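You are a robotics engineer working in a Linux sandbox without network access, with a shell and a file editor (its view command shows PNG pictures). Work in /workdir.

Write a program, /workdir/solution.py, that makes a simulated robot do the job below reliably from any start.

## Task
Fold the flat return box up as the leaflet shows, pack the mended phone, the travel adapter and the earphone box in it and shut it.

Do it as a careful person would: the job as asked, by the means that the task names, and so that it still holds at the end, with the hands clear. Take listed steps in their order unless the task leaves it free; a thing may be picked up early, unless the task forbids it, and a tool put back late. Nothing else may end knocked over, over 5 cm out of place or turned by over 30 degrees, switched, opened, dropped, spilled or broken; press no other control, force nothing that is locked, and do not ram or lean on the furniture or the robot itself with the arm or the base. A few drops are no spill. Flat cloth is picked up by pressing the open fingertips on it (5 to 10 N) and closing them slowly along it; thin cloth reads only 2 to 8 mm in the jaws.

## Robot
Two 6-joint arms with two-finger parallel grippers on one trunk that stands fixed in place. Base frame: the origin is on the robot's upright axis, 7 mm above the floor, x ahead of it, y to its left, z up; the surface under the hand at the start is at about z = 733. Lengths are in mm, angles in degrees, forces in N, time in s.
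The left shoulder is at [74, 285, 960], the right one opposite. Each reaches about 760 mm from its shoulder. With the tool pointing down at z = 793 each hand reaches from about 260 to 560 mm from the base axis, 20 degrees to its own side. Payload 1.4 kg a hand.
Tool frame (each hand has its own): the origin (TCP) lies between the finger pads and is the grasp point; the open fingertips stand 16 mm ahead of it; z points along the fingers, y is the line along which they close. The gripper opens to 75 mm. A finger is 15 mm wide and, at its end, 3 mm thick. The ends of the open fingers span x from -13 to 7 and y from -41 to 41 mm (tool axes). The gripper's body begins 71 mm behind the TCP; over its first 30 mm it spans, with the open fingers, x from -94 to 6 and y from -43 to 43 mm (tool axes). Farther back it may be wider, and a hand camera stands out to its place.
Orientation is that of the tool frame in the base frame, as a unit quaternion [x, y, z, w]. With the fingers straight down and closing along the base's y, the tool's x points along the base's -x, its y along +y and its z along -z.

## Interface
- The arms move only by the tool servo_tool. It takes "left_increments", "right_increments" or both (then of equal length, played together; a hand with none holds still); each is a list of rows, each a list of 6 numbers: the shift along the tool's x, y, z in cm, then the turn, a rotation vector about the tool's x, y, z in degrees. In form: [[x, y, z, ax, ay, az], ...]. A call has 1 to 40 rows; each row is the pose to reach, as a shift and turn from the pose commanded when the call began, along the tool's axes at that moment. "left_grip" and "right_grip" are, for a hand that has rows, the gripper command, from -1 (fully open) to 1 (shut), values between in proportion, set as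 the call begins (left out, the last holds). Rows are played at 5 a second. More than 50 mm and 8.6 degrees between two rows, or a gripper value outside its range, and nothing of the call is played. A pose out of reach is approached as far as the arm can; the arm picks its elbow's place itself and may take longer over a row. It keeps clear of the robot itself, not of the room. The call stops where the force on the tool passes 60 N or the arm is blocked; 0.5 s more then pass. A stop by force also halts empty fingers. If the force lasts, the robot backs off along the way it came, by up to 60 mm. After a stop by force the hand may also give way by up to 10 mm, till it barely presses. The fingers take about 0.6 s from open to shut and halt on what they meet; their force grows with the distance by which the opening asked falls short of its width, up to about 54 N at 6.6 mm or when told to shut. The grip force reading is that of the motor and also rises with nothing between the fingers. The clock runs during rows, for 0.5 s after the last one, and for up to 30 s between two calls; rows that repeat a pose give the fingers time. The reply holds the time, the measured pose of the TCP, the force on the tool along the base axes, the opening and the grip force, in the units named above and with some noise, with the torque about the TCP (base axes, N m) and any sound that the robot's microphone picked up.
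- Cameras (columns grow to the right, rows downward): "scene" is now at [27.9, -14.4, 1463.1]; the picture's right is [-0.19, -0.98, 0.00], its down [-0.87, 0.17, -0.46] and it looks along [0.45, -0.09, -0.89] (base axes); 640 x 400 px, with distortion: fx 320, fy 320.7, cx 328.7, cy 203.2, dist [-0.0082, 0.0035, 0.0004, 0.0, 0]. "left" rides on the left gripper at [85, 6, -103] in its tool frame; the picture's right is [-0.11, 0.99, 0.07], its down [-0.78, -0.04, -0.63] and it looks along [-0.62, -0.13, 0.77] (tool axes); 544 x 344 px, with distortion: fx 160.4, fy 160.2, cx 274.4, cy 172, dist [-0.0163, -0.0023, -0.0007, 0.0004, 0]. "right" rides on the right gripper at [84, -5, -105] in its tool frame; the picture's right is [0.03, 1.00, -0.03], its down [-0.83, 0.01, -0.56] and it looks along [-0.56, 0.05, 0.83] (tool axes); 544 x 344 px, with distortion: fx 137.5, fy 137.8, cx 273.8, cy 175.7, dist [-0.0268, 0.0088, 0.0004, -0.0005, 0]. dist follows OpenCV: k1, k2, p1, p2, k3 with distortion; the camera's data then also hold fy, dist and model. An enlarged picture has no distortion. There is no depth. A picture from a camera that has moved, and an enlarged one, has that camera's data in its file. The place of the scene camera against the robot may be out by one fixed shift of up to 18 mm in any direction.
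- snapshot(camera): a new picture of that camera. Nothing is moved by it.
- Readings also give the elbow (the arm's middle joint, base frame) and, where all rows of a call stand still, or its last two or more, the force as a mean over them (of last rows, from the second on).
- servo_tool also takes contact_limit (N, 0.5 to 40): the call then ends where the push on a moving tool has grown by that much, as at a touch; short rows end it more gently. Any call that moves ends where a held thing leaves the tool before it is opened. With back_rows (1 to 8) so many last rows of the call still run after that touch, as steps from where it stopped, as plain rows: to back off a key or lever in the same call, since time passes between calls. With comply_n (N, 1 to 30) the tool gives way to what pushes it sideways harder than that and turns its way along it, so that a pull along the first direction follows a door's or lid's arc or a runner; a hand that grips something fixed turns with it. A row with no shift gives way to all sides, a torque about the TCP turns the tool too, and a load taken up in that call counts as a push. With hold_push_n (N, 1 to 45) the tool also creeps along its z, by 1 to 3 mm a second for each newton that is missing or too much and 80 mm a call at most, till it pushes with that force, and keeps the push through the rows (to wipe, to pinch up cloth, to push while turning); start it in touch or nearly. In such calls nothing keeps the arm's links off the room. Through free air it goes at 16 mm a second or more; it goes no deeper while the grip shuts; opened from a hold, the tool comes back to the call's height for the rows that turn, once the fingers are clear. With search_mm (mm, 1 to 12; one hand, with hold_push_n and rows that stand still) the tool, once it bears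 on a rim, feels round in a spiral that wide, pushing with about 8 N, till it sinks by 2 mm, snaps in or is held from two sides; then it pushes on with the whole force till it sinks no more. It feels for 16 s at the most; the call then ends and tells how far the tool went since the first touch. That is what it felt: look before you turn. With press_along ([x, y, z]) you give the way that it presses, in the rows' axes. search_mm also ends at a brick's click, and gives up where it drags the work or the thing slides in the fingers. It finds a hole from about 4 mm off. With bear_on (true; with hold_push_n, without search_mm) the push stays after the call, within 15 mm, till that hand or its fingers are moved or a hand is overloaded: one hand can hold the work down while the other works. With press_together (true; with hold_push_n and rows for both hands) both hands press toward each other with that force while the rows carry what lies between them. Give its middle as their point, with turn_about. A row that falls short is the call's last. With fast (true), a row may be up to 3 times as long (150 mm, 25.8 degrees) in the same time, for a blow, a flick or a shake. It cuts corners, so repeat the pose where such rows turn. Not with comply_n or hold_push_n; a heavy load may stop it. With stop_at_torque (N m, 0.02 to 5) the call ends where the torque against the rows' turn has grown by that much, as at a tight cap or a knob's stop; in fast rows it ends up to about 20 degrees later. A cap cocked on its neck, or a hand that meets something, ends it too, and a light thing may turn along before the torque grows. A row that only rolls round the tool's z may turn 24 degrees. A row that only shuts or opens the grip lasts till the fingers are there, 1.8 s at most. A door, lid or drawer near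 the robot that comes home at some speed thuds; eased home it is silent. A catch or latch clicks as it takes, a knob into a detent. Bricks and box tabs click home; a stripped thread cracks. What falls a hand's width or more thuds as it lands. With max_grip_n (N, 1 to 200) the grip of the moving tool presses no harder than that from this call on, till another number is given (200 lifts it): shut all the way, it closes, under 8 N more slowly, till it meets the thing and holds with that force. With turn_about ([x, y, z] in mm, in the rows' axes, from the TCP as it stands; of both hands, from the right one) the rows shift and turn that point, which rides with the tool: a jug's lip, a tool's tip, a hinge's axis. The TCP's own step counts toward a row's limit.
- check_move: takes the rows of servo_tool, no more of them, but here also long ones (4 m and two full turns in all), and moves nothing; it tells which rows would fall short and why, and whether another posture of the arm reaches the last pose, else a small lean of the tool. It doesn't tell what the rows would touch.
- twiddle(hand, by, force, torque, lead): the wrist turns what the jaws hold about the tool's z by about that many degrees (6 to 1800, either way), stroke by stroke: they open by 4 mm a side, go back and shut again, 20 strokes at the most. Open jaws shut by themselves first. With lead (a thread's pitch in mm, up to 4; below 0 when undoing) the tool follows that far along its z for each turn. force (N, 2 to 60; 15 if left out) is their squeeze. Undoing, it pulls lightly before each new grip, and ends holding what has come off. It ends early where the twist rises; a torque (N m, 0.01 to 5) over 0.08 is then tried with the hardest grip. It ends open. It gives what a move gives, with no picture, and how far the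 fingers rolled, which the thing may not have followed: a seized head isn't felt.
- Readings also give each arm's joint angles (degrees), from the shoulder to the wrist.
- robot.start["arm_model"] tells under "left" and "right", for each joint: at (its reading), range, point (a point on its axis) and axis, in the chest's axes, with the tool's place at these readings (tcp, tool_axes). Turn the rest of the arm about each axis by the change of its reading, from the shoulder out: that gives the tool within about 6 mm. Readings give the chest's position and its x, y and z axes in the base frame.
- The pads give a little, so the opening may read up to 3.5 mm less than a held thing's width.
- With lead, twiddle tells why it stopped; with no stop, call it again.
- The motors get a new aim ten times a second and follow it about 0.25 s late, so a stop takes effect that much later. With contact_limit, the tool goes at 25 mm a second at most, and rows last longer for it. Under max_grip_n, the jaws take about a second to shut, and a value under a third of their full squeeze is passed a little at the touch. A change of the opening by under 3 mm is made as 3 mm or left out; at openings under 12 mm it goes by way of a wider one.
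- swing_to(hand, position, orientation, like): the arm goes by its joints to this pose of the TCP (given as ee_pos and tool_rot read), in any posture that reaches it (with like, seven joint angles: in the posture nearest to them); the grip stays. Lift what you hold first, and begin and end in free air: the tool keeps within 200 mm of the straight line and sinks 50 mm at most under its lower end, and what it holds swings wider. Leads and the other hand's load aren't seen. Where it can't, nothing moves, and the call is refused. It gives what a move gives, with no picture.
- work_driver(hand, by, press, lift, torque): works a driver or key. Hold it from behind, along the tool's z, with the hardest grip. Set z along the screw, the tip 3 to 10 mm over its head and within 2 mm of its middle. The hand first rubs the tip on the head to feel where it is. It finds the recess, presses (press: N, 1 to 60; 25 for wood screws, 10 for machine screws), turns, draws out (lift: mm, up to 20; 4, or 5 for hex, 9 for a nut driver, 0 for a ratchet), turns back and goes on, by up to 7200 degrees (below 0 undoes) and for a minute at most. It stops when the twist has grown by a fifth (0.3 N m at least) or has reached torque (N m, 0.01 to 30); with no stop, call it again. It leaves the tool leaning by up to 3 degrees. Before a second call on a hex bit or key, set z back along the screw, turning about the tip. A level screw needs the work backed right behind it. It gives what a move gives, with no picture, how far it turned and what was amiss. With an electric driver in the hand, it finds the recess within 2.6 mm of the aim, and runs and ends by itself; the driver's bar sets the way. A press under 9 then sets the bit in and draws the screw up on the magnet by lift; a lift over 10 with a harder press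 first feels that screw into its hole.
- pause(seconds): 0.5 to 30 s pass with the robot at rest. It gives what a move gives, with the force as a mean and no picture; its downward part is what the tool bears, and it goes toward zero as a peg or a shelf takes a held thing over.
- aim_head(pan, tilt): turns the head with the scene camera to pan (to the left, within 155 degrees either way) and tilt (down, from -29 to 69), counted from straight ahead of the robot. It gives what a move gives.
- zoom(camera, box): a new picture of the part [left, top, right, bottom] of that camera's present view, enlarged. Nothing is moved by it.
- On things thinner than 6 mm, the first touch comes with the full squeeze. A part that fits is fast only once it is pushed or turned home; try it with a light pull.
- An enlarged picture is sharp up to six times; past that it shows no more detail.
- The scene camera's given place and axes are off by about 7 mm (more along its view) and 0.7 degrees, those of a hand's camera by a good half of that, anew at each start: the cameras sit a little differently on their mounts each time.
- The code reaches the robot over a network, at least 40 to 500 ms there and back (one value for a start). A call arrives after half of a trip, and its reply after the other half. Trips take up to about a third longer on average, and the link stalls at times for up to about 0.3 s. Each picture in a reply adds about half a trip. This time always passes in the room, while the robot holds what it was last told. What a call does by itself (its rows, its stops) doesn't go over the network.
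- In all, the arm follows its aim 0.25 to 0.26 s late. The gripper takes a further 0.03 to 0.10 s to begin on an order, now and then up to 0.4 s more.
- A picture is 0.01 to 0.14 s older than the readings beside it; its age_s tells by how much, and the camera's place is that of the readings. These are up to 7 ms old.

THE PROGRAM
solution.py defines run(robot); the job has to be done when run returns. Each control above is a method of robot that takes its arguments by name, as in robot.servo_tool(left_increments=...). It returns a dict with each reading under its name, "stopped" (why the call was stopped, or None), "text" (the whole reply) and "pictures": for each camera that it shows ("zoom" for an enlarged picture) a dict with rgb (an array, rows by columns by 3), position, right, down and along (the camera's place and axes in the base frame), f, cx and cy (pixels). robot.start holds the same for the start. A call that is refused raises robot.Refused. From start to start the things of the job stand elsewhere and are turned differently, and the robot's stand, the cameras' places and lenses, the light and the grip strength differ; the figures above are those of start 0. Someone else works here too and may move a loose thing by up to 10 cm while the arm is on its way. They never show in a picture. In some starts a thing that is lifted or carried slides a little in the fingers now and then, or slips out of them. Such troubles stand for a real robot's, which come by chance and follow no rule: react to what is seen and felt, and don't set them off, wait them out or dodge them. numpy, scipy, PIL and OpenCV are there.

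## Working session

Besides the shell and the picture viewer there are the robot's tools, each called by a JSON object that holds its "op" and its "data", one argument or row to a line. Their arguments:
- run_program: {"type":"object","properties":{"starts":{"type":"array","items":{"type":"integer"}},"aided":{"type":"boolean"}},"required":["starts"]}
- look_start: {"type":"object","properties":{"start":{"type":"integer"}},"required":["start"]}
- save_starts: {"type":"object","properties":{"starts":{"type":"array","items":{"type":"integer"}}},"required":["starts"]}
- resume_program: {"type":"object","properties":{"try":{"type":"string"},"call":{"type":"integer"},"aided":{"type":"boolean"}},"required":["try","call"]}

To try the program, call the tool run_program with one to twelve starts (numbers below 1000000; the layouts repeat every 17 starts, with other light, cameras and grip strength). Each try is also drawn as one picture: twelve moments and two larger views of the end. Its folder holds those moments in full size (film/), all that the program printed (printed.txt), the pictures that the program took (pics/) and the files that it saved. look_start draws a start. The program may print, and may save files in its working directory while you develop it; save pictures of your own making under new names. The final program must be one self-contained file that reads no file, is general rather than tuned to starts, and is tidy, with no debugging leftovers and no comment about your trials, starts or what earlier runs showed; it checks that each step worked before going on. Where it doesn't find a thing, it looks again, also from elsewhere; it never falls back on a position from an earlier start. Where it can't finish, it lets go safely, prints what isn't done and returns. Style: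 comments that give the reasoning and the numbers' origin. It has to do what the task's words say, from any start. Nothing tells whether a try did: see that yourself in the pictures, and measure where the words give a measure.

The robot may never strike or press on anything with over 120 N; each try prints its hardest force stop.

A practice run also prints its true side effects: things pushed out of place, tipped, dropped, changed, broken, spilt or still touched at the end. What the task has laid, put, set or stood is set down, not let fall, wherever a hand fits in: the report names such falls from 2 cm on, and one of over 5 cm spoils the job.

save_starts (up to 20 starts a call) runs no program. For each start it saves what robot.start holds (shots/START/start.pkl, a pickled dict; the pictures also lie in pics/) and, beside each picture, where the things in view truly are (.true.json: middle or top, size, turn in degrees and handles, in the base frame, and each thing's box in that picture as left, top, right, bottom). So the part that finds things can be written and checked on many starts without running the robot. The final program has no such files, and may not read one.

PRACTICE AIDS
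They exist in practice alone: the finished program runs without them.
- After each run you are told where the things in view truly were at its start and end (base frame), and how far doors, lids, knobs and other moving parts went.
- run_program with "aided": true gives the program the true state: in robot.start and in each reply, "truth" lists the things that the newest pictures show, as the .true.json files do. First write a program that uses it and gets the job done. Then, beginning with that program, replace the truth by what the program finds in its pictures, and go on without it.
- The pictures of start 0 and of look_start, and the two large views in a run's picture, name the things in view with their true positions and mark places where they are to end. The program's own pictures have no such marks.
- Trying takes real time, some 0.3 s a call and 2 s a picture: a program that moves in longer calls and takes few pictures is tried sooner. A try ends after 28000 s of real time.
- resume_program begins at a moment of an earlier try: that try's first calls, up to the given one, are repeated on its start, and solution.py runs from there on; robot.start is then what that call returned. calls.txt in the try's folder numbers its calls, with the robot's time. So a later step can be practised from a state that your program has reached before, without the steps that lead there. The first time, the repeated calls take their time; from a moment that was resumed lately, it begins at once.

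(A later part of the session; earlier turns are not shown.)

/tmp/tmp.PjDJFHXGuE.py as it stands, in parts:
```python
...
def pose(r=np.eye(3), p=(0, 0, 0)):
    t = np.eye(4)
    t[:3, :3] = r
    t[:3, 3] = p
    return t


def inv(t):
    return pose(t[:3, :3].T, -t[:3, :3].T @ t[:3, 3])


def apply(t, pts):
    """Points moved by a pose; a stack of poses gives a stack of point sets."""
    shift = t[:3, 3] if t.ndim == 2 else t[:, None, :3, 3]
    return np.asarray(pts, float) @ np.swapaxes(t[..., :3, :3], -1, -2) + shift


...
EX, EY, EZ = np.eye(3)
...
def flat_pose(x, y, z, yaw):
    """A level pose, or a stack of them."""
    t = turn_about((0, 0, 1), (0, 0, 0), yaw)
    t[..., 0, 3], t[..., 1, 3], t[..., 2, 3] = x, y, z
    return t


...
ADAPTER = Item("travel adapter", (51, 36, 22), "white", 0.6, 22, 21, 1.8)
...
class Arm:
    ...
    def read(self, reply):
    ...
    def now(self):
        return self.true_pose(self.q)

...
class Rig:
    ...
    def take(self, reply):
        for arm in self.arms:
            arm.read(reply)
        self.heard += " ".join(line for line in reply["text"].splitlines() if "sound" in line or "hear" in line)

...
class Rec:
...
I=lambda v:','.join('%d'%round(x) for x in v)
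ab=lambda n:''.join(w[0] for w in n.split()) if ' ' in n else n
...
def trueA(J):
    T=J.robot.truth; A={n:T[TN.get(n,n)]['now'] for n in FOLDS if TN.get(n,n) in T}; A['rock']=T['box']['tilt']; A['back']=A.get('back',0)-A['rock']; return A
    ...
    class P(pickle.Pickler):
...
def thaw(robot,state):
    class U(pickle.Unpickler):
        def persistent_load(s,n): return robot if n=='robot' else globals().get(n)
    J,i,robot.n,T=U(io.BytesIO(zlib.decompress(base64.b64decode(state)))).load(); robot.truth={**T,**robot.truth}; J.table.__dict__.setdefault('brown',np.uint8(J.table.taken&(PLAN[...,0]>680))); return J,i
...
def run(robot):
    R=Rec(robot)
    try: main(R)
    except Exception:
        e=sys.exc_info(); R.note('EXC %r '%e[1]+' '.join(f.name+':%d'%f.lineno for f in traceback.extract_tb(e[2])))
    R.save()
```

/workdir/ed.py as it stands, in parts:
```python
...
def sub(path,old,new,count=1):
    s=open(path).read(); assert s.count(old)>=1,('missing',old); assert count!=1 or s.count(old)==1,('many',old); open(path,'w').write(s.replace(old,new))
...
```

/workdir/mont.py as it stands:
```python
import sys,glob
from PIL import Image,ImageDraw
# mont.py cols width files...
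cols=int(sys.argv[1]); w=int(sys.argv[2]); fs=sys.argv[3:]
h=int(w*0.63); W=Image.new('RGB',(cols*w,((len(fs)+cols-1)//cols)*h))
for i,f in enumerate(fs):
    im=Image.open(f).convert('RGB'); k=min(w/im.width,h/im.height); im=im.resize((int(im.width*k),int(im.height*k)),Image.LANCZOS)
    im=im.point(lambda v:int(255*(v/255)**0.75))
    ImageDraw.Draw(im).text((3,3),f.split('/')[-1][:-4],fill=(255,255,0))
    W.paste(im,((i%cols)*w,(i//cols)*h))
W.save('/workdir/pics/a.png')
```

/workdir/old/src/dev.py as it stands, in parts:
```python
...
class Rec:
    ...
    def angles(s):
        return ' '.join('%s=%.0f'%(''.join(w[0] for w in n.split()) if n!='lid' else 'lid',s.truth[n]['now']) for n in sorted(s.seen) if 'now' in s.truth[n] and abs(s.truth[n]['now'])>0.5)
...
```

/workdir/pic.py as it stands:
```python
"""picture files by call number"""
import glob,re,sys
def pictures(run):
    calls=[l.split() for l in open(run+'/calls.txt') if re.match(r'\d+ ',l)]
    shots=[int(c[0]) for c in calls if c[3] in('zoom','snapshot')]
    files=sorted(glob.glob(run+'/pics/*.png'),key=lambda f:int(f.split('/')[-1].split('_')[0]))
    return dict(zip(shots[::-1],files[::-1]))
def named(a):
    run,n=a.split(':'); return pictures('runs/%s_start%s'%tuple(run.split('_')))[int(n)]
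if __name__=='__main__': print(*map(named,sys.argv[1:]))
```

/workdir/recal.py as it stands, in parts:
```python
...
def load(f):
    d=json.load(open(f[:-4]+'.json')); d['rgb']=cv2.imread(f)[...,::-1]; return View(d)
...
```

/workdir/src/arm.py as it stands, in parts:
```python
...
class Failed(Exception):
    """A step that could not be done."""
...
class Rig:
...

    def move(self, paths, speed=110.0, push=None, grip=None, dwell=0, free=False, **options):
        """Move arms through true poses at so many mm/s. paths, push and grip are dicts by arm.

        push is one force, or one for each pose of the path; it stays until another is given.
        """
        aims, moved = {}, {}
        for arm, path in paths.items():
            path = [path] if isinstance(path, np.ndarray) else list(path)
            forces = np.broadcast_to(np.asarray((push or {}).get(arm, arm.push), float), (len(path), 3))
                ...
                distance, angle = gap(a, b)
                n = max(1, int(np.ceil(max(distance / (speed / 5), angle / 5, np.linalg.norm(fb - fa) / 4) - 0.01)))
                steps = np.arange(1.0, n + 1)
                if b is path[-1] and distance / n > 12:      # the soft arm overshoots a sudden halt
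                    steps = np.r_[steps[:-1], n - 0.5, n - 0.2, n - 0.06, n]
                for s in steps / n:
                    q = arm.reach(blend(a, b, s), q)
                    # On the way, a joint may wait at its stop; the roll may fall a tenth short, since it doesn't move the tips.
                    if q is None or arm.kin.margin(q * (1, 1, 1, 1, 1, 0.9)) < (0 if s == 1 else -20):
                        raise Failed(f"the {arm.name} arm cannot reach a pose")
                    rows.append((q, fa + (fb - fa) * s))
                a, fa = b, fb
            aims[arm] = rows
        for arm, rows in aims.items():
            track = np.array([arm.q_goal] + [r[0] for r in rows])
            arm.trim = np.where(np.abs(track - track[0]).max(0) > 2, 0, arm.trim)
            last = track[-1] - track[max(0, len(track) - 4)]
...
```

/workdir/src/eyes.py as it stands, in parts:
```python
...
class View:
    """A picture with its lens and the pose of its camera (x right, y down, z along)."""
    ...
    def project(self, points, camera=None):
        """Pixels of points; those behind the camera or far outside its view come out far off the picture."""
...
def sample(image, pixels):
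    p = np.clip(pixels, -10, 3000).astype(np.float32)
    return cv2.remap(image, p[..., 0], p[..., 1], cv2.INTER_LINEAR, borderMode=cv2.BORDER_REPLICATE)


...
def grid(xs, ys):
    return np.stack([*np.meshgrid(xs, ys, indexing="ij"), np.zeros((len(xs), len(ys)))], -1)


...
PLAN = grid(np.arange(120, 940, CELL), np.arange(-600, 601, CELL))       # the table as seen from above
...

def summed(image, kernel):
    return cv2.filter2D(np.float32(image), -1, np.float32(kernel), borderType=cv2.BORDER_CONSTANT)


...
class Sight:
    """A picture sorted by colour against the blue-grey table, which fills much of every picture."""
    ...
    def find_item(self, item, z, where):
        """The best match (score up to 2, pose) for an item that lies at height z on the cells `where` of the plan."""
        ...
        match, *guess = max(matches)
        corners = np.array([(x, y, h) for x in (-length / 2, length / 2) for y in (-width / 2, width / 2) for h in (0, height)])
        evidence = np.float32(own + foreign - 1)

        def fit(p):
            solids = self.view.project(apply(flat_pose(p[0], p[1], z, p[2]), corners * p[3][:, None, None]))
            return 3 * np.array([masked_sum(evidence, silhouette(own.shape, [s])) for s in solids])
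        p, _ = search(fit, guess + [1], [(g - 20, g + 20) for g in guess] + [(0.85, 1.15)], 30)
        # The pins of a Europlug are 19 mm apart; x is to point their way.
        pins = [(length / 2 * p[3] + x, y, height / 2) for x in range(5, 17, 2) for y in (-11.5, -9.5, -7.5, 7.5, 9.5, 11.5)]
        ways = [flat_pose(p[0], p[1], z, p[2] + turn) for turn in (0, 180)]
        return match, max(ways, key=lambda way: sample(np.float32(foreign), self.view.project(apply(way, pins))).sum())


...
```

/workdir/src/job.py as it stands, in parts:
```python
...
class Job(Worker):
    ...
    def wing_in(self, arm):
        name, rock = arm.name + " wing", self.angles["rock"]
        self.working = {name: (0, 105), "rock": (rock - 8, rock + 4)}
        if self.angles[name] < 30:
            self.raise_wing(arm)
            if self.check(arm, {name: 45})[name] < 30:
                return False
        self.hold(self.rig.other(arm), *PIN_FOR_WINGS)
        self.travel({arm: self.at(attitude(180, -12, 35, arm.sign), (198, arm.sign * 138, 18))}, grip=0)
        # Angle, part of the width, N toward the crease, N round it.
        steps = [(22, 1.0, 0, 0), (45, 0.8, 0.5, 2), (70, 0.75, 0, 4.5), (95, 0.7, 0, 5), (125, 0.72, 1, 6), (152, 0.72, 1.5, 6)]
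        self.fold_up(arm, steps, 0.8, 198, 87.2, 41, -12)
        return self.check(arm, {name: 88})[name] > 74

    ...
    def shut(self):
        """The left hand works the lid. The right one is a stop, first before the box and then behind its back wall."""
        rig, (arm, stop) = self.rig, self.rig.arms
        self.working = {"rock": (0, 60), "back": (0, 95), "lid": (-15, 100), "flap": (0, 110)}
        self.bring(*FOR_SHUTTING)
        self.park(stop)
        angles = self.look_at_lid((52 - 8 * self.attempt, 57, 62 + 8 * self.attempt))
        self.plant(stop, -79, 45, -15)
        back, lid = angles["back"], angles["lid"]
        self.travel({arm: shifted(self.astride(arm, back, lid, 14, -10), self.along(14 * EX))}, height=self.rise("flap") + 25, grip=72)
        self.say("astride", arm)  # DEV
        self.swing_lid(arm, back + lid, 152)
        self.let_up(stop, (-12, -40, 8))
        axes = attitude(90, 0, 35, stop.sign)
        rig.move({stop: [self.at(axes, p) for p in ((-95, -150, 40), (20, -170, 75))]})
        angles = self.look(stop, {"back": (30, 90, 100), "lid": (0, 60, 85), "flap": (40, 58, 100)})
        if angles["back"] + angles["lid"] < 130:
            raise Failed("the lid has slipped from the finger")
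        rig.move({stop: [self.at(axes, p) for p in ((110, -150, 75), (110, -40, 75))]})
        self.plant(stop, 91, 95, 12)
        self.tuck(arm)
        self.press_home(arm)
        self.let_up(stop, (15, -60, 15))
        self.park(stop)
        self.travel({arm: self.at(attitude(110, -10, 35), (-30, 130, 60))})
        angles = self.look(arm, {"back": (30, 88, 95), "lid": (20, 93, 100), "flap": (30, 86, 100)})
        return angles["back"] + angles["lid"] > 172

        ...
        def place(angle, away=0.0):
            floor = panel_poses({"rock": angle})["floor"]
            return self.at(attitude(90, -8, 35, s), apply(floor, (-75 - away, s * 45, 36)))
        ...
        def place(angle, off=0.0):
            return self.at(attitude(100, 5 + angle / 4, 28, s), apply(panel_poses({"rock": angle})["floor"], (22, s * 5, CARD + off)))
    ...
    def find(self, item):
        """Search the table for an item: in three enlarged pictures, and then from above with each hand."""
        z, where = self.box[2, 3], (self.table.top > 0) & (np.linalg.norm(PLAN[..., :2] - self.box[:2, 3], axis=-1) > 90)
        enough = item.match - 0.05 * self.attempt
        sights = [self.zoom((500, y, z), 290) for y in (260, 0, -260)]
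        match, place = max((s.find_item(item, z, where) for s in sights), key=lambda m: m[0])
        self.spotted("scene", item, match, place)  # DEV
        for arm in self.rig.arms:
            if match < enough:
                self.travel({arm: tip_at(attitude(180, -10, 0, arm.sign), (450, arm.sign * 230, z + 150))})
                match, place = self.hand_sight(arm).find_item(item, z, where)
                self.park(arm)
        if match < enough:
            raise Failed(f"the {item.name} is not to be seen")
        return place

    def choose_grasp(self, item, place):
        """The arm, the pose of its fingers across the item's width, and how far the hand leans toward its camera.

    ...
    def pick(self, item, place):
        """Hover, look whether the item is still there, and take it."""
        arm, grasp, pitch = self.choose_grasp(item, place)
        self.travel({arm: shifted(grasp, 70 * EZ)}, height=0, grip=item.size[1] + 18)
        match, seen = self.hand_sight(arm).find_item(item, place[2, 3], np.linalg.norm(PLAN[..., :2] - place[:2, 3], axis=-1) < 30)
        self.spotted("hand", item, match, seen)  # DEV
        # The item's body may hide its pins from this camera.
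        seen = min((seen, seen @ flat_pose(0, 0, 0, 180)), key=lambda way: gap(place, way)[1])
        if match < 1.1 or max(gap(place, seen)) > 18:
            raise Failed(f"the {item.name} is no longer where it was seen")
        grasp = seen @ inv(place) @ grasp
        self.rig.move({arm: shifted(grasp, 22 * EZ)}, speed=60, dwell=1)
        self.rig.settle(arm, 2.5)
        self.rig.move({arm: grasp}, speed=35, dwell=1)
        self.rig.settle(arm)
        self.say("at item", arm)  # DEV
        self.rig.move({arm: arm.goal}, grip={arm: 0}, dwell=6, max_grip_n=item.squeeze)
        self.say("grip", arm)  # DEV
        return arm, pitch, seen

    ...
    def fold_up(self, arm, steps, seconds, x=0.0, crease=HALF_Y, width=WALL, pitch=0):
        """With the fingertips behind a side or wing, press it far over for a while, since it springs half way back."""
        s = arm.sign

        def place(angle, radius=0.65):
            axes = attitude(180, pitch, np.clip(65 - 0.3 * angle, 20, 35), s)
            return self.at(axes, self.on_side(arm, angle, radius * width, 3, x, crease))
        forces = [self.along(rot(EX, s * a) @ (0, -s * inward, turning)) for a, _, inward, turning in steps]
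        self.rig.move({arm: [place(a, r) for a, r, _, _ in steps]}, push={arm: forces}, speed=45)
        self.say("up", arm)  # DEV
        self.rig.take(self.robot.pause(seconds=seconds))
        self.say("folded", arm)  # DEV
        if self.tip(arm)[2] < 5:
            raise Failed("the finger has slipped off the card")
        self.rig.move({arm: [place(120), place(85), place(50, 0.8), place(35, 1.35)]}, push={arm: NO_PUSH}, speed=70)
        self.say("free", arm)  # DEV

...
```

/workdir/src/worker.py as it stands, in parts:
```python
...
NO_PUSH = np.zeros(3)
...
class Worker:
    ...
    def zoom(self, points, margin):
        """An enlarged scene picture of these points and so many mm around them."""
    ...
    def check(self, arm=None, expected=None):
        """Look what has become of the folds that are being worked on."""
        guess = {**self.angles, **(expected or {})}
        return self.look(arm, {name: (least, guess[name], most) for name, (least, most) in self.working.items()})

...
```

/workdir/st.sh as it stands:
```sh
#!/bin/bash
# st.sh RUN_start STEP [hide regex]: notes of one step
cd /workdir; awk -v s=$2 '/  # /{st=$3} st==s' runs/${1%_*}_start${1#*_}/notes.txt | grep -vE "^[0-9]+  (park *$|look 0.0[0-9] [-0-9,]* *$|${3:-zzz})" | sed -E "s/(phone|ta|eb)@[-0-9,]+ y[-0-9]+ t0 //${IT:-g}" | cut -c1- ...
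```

{"op": "resume_program", "data": {
  "try": "runs/101_start61",
  "call": 457,
  "aided": true
}}

```text
start 61: the program ran to its end; ended at 1316 s after 120 calls; force stops 0; side effects: none; picture: runs/102_start61/film.png
truly, at the start (base frame, mm): flat return box middle [434.0, -66.0, 748.0], turned 84.0 degrees; mended phone middle [362.0, 169.0, 755.0], turned 157.0 degrees; flat return box inside top [432.0, -66.0, 750.0], turned 84.0 degrees; travel adapter middle [319.0, -244.0, 757.0], turned -5.0 degrees; earphone box middle [388.0, -363.0, 757.0], turned 171.0 degrees; flat return box right lid wing middle [257.0, 60.0, 748.0], turned to 0.0 degrees (shut 90.0, open 0.0); flat return box right back ear middle [352.0, 60.0, 748.0], turned to 0.0 degrees (shut 90.0, open 0.0); flat return box lid middle [248.0, -45.0, 748.0], turned to -0.0 degrees (shut 90.0, open 0.0); flat return box back wall middle [338.0, -55.0, 748.0], turned to -0.0 degrees (shut 90.0, open 0.0); flat return box lid flap middle [162.0, -36.0, 748.0], turned to -0.0 degrees (shut 90.0, open 0.0); flat return box right side middle [447.0, 50.0, 748.0], turned to 0.0 degrees (shut 90.0, open 0.0); flat return box left back ear middle [326.0, -171.0, 748.0], turned to 0.0 degrees (shut 90.0, open 0.0); flat return box left lid wing middle [233.0, -150.0, 748.0], turned to 0.0 degrees (shut 90.0, open 0.0); narrow blue plug middle [418.0, 206.0, 750.0], turned -115.0 degrees; flat return box left side middle [421.0, -181.0, 748.0], turned to 0.0 degrees (shut 90.0, open 0.0); blue charging lead middle [318.0, 275.0, 749.0]
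truly, at the end (base frame, mm): flat return box middle [277.0, -50.0, 748.0], turned -87.0 degrees; mended phone middle [309.0, -38.0, 758.0], turned 91.0 degrees; flat return box inside top [279.0, -50.0, 750.0], turned -87.0 degrees; travel adapter middle [267.0, 6.0, 760.0], turned 94.0 degrees; earphone box middle [266.0, -91.0, 760.0], turned -90.0 degrees; blue charging lead middle [318.0, 275.0, 749.0]; green charging lead middle [324.0, 472.0, 749.0]; narrow green plug middle [391.0, 408.0, 750.0], turned -139.0 degrees; wide blue plug middle [417.0, 337.0, 751.0], turned -63.0 degrees; wide green plug middle [440.0, 447.0, 751.0], turned -110.0 degrees; flat return box right side middle [283.0, -141.0, 773.0], turned to 91.3 degrees (shut 90.0, open 0.0); narrow blue plug middle [418.0, 206.0, 750.0], turned -115.0 degrees; flat return box right lid wing middle [405.0, -130.0, 836.0], turned to 90.4 degrees (shut 90.0, open 0.0); flat return box right back ear middle [351.0, -109.0, 772.0], turned to 86.1 degrees (shut 90.0, open 0.0); flat return box wall top middle [209.0, -54.0, 797.0], turned to 90.2 degrees (shut 90.0, open 0.0); flat return box inner wall middle [213.0, -54.0, 773.0], turned to 89.0 degrees (shut 90.0, open 0.0)
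truly, parts that move: flat return box right lid wing turns from 90 (shut) to 0 (open) degrees: 0 at the start, 0 to 167.3 on the way, 90.4 at the end; flat return box right back ear turns from 90 (shut) to 0 (open) degrees: 0 at the start, -76.8 to 146.8 on the way, 86.1 at the end; flat return box lid turns from 90 (shut) to 0 (open) degrees: -0 at the start, -1.2 to 99.5 on the way, 52.2 at the end; flat return box back wall turns from 90 (shut) to 0 (open) degrees: -0 at the start, -0.1 to 90.5 on the way, 18.7 at the end; flat return box lid flap turns from 90 (shut) to 0 (open) degrees: -0 at the start, -0 to 115.2 on the way, 64.9 at the end; flat return box right side turns from 90 (shut) to 0 (open) degrees: 0 at the start, 0 to 160.4 on the way, 91.3 at the end; flat return box left back ear turns from 90 (shut) to 0 (open) degrees: 0 at the start, -77.6 to 150.3 on the way, 88.4 at the end; flat return box left lid wing turns from 90 (shut) to 0 (open) degrees: 0 at the start, 0 to 161.1 on the way, 75.7 at the end
```

```bash
cd /workdir && ./st.sh 102_61 16 "in l"; python3 mont.py 3 430 $(python3 pic.py 101_66:334 101_66:336 101_66:362)
```

```text
457  # 16 shut 433,-42,-1
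460  look 0.01 -1,0,0 rock 0/0 back 36/41 lid 8/0 flap 54/58
463  stop r -80,-6,2 F -5,-4,18 BOX 3,0,0 
464  astride l 190,6,110 F -1,1,0 w72 flap=62 
465  swing l -31,-13,161 F 0,2,11 w72 lid=41 flap=73 BOX 30,-28,-5 
469 LOOK! 0.58 -10,7,5 back 83/41 lid 48/41 flap 61/73
470 LOOK! 0.01 1,0,1 back 92/41 lid 40/41 flap 60/73
474  stop r 92,-10,3 F 1,-2,16 back=90 lw=81 
477  tuck -54,10,110 l -52,-3,151 F -4,1,20 w72 flap=93 BOX 7,-20,-1 
480  tuck -40,10,96 l -48,-2,151 F -11,2,22 w71 flap=85 BOX 7,-20,-2 
483  tuck -31,10,88 l -40,0,145 F -13,2,21 w56 flap=94 BOX 7,-20,-2 
486  tuck -26,10,87 l -30,5,143 F -17,3,23 w44 flap=98 BOX 9,-15,-5 
488 LOOK! 0.15 0,1,0 back 91/90 lid 41/42 flap 107/98
489 LOOK! 0.05 1,1,0 back 92/89 lid 42/42 flap 109/98
507 AT shut:1421 tuck:1510
514  park back=48 lid=24 flap=59 BOX -52,6,-12 
515 LOOK! 0.45 32,0,4 rock 0/0 back 46/48 lid 53/24 flap 75/59
516 LOOK! 0.03 -9,1,0 rock 7/0 back 58/48 lid 5/24 flap 75/59
516  park BOX 9,-1,0 
517 AGAIN shut the flap has not gone in
517  park BOX 9,-1,0 
521  pinch l -39,84,28 F -1,2,6 w4 BOX 7,-6,-1 
522  brought l -40,81,30 F -1,0,3 w3 BOX 8,-11,-2 phone@39,12,13 y89 t1 ta@-14,56,16 y90 t1 eb@-18,-40,14 y-91 t1 
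526  park BOX 8,-11,-2 
527 LOOK! 0.11 -10,0,1 ls 95/92 rs 91/92
527  park BOX 10,0,-1 
530  look 0.01 0,1,1 rock 0/0 back 47/47 lid 25/23 flap 54/59
533  stop r -81,-5,3 F -5,-4,18 
534  astride l 126,6,144 F 3,-1,0 w72 
535  swing l -28,5,134 F 1,2,5 w72 back=90 lid=41 BOX 0,-8,-5 
539  look 0.06 0,0,0 back 92/90 lid 39/41 flap 64/59
543  stop r 97,-10,3 F 1,0,17 
546  tuck -54,10,110 l -54,5,121 F 0,-1,10 w72 flap=72 lw=77 BOX -30,-12,1 
549  tuck -41,10,96 l -30,1,113 F 2,-2,13 w72 flap=81 BOX -8,-18,0 
553  tuck -31,10,88 l -17,12,104 F 1,0,11 w57 back=65 lid=56 flap=107 BOX -34,-9,2 
557  tuck -26,10,87 l -26,7,86 F 0,1,1 w45 back=7 lid=85 flap=87 rbe=86 BOX -126,-8,2 
559 LOOK! 0.38 106,2,4 back 92/7 lid 42/85 flap 47/87
560 LOOK! 0.40 33,-2,-1 back 80/7 lid 79/85 flap 68/87
561 LOOK! 0.40 33,-2,-1 back 80/7 lid 79/85 flap 100/87
562 LOOK! 0.49 34,-3,-1 lw 38/76 rw 122/90 back 80/7 lid 72/85 flap 96/87
562 AT shut:1421 tuck:1496 flap:1486 look:908
569 AGAIN shut the box does not look as it should
569 AT shut:1405 bring:1086 survey:940 park:1027 move:769
573  park back=19 lid=52 flap=65 BOX -127,-10,1 
574 LOOK! 0.38 108,2,2 rock 0/0 back 88/19 lid 22/52 flap 24/65
575 LOOK! 0.03 -4,-1,1 rock 2/0 back 28/19 lid 42/52 flap 64/65
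575  park BOX 4,1,-1 
576 AGAIN shut the right arm cannot reach a pose
576 GAVE UP 16 shutting the lid
576  park BOX 4,1,-1 
577  end BOX 4,1,-1 
```

View /workdir/pics/a.png

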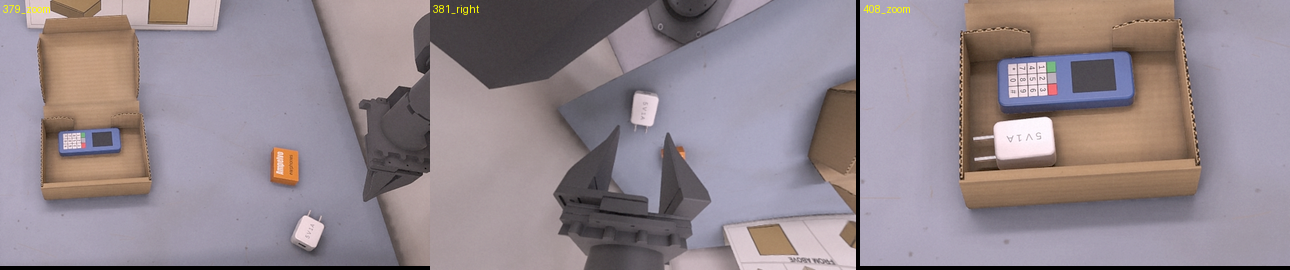

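```bash
cd /workdir && cat > ang.py <<'E'
"""true angles at a checkpoint: ang.py STEP runs.."""
exec(''.join(open('src/'+n+'.py').read() for n in 'kin model eyes table arm worker job dev'.split()))
import glob
class R: truth={}; n=0; note=print
def ck(f):
    g={}; exec(open(f).read(),g); R.truth={}; return thaw(R,g['STATE'])[0]
if __name__=='__main__':
  for f in sum([sorted(glob.glob('runs/%s_*/ck_%02d*'%(a,int(sys.argv[1])))) for a in sys.argv[2:]],[]):
    J=ck(f); A=trueA(J); print(f[5:].split('/')[0],*['%s %.1f(%.0f)'%(ab(n),A[n],J.angles[n]) for n in('left side','right side','left wing','right wing','back','flap')])
E
python3 ang.py 16 094 101; cat > f.py <<'E'
from ang import *
J=ck('runs/101_start61/ck_16_457.txt')
for name,k,r,n in pickle.load(open('runs/102_start61/log.pkl','rb')):
    if 563<=n<=572 and 'left_ee_pos' in r: J.rig.take(r); print(n,name,*[(I(a.now[:3,3]),I(a.q)) for a in J.rig.arms])
E
python3 f.py
```

```text
094_start21 ls 90.2(91) rs 90.9(91) lw 90.9(92) rw 93.0(94) back 43.1(33) flap 57.8(54)
094_start27 ls 90.0(90) rs 91.2(91) lw 89.2(90) rw 89.3(90) back 42.8(35) flap 57.6(53)
094_start35 ls 89.9(96) rs 90.4(90) lw 93.1(93) rw 88.4(89) back 42.5(33) flap 57.9(49)
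094_start39 ls 89.4(90) rs 89.6(90) lw 85.5(86) rw 86.8(87) back 43.0(32) flap 57.5(51)
101_start61 ls 91.5(98) rs 91.6(90) lw 87.5(88) rw 90.6(90) back 41.4(32) flap 57.7(52)
101_start66 ls 89.7(90) rs 89.7(90) lw 88.3(90) rw 88.2(88) back 42.2(30) flap 57.5(50)
563 servo_tool ('388,-12,847', '39,24,113,7,61,-43') ('504,-43,767', '21,71,45,65,49,-62')
564 servo_tool ('389,-12,990', '39,15,89,40,62,-43') ('504,-43,767', '20,71,45,65,49,-62')
565 swing_to ('389,-12,991', '39,15,89,40,62,-43') ('504,-43,767', '20,71,45,65,49,-62')
566 servo_tool ('389,-11,992', '39,15,89,40,62,-43') ('523,-195,776', '3,72,42,81,52,-84')
567 swing_to ('389,-11,992', '39,15,89,40,62,-43') ('523,-196,776', '3,72,41,82,52,-84')
568 servo_tool ('389,-11,992', '39,15,89,40,62,-43') ('533,-195,783', '3,70,43,79,52,-84')
569 servo_tool ('389,-11,992', '39,15,89,40,62,-43') ('535,-225,817', '0,67,42,84,52,-88')
570 servo_tool ('390,-11,992', '39,15,89,40,62,-44') ('536,-225,816', '0,67,42,84,52,-88')
571 servo_tool ('390,-11,992', '39,15,89,40,62,-44') ('537,-226,881', '-1,58,43,87,51,-89')
572 servo_tool ('249,374,931', '-21,-8,122,63,89,-5') ('248,-375,929', '-24,-3,119,67,88,-7')
```

```bash
cd /workdir && cat > /tmp/e.py <<'E'
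from ed import *
J,W,T,Y,A='src/job.py','src/worker.py','src/table.py','src/eyes.py','src/arm.py'
sub(A,"dwell=0, free=False, **options","dwell=0, free=False, roughly=False, **options")
sub(A,"(0 if s == 1 else -20)","(0 if s == 1 and b is path[-1] and not roughly else -20)")
sub(W,"push={arm: NO_PUSH}, speed=70)\n        if arm.adrift","push={arm: NO_PUSH}, speed=70, roughly=True)\n        if arm.adrift")
sub(J,'''        self.fold_up(arm, steps, 0.8, 198, 87.2, 41, -12)
        return self.check(arm, {name: 88})[name] > 74''','''        # A wing that stays short of 90 degrees may land on the side's rim: it passes it by only 1.3 mm.
        self.fold_up(arm, steps, 4, 198, 87.2, 41, -12)
        return self.check(arm, {name: 93})[name] > 88 - self.attempt''')
sub(J,'angles["lid"] < 130','angles["lid"] < 140')
sub(J,'the lid has slipped from the finger','the lid has not followed the finger')
sub(Y,'''        # The pins of a Europlug are 19 mm apart; x is to point their way.
        pins = [(length / 2 * p[3] + x, y, height / 2) for x in range(5, 17, 2) for y in (-11.5, -9.5, -7.5, 7.5, 9.5, 11.5)]
        ways = [flat_pose(p[0], p[1], z, p[2] + turn) for turn in (0, 180)]
        return match, max(ways, key=lambda way: sample(np.float32(foreign), self.view.project(apply(way, pins))).sum())
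''','''        # x is to point the way of the adapter's pins: they make stripes across a strip beyond the body's end.
        strip = grid(length / 2 * p[3] + np.arange(7, 17), np.arange(-14, 14.5, 0.5)) + height / 2 * EZ

        def stripes(way):
            profile = np.median(sample(self.view.rgb, self.view.project(apply(way, strip))), 0)
            return np.abs(2 * profile[6:-6] - profile[:-12] - profile[12:]).sum()
        return match, max((flat_pose(p[0], p[1], z, p[2] + turn) for turn in (0, 180)), key=stripes)
''')
sub(J,'''            raise Failed(f"the {item.name} is not to be seen")
        return place
''','''            raise Failed(f"the {item.name} is not to be seen")
        match, closer = self.zoom(place[:3, 3], 110).find_item(item, z, around(place, 25))
        self.spotted("closer", item, match, closer)  # DEV
        return closer if match > 1.4 else place
''')
sub(J,"np.linalg.norm(PLAN[..., :2] - place[:2, 3], axis=-1) < 30)","around(place, 30))")
sub(J,"(np.linalg.norm(PLAN[..., :2] - self.box[:2, 3], axis=-1) > 90)","~around(self.box, 90)")
sub(Y,'''def summed(''','''def around(place, radius):
    return np.linalg.norm(PLAN[..., :2] - place[:2, 3], axis=-1) < radius


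def summed(''')
E
./b.sh ""; cat > f.py <<'E'
from ang import *
from pic import pictures
import json
def load(f):
    d=json.load(open(f[:-4]+'.json')); d['rgb']=cv2.imread(f)[...,::-1]; return View(d)
for f in sorted(glob.glob('runs/094*/ck_14*')+glob.glob('runs/101*/ck_14*')):
    J=ck(f); run=f.rsplit('/',1)[0]; P=pictures(run); L=pickle.load(open(run+'/log.pkl','rb')); out=[]
    for l in open(run+'/notes.txt'):
        if 'scene ta' in l or 'in box ta' in l:
            n=int(l.split()[0]); v=load(P[n]); v.pose=v.given@J.scene_error
            t=[t for r in L if r[3]<=n for t in r[2].get('truth') or [] if t['name']=='travel adapter'][-1]; c=apply(J.W,t['centre'])
            m,p=Sight(v,*J.palettes['scene']).find_item(ADAPTER,J.box[2,3]+3*('box' in l),around(pose(p=c),30)); out.append(l.split()[1]+':'+I(apply(inv(p),c)[:2]))
    print(run[5:],*out)
E
python3 f.py
```

```text
built
094_start21 scene:10,5 in:10,9
094_start27 scene:6,-3 in:8,1
094_start34 scene:8,2 in:7,6
094_start35 scene:8,-4 in:-24,-6
094_start39 scene:0,8 in:11,-5
101_start61 scene:4,1 in:-23,9
101_start66 scene:8,1 in:7,8 in:8,8 in:8,11
```

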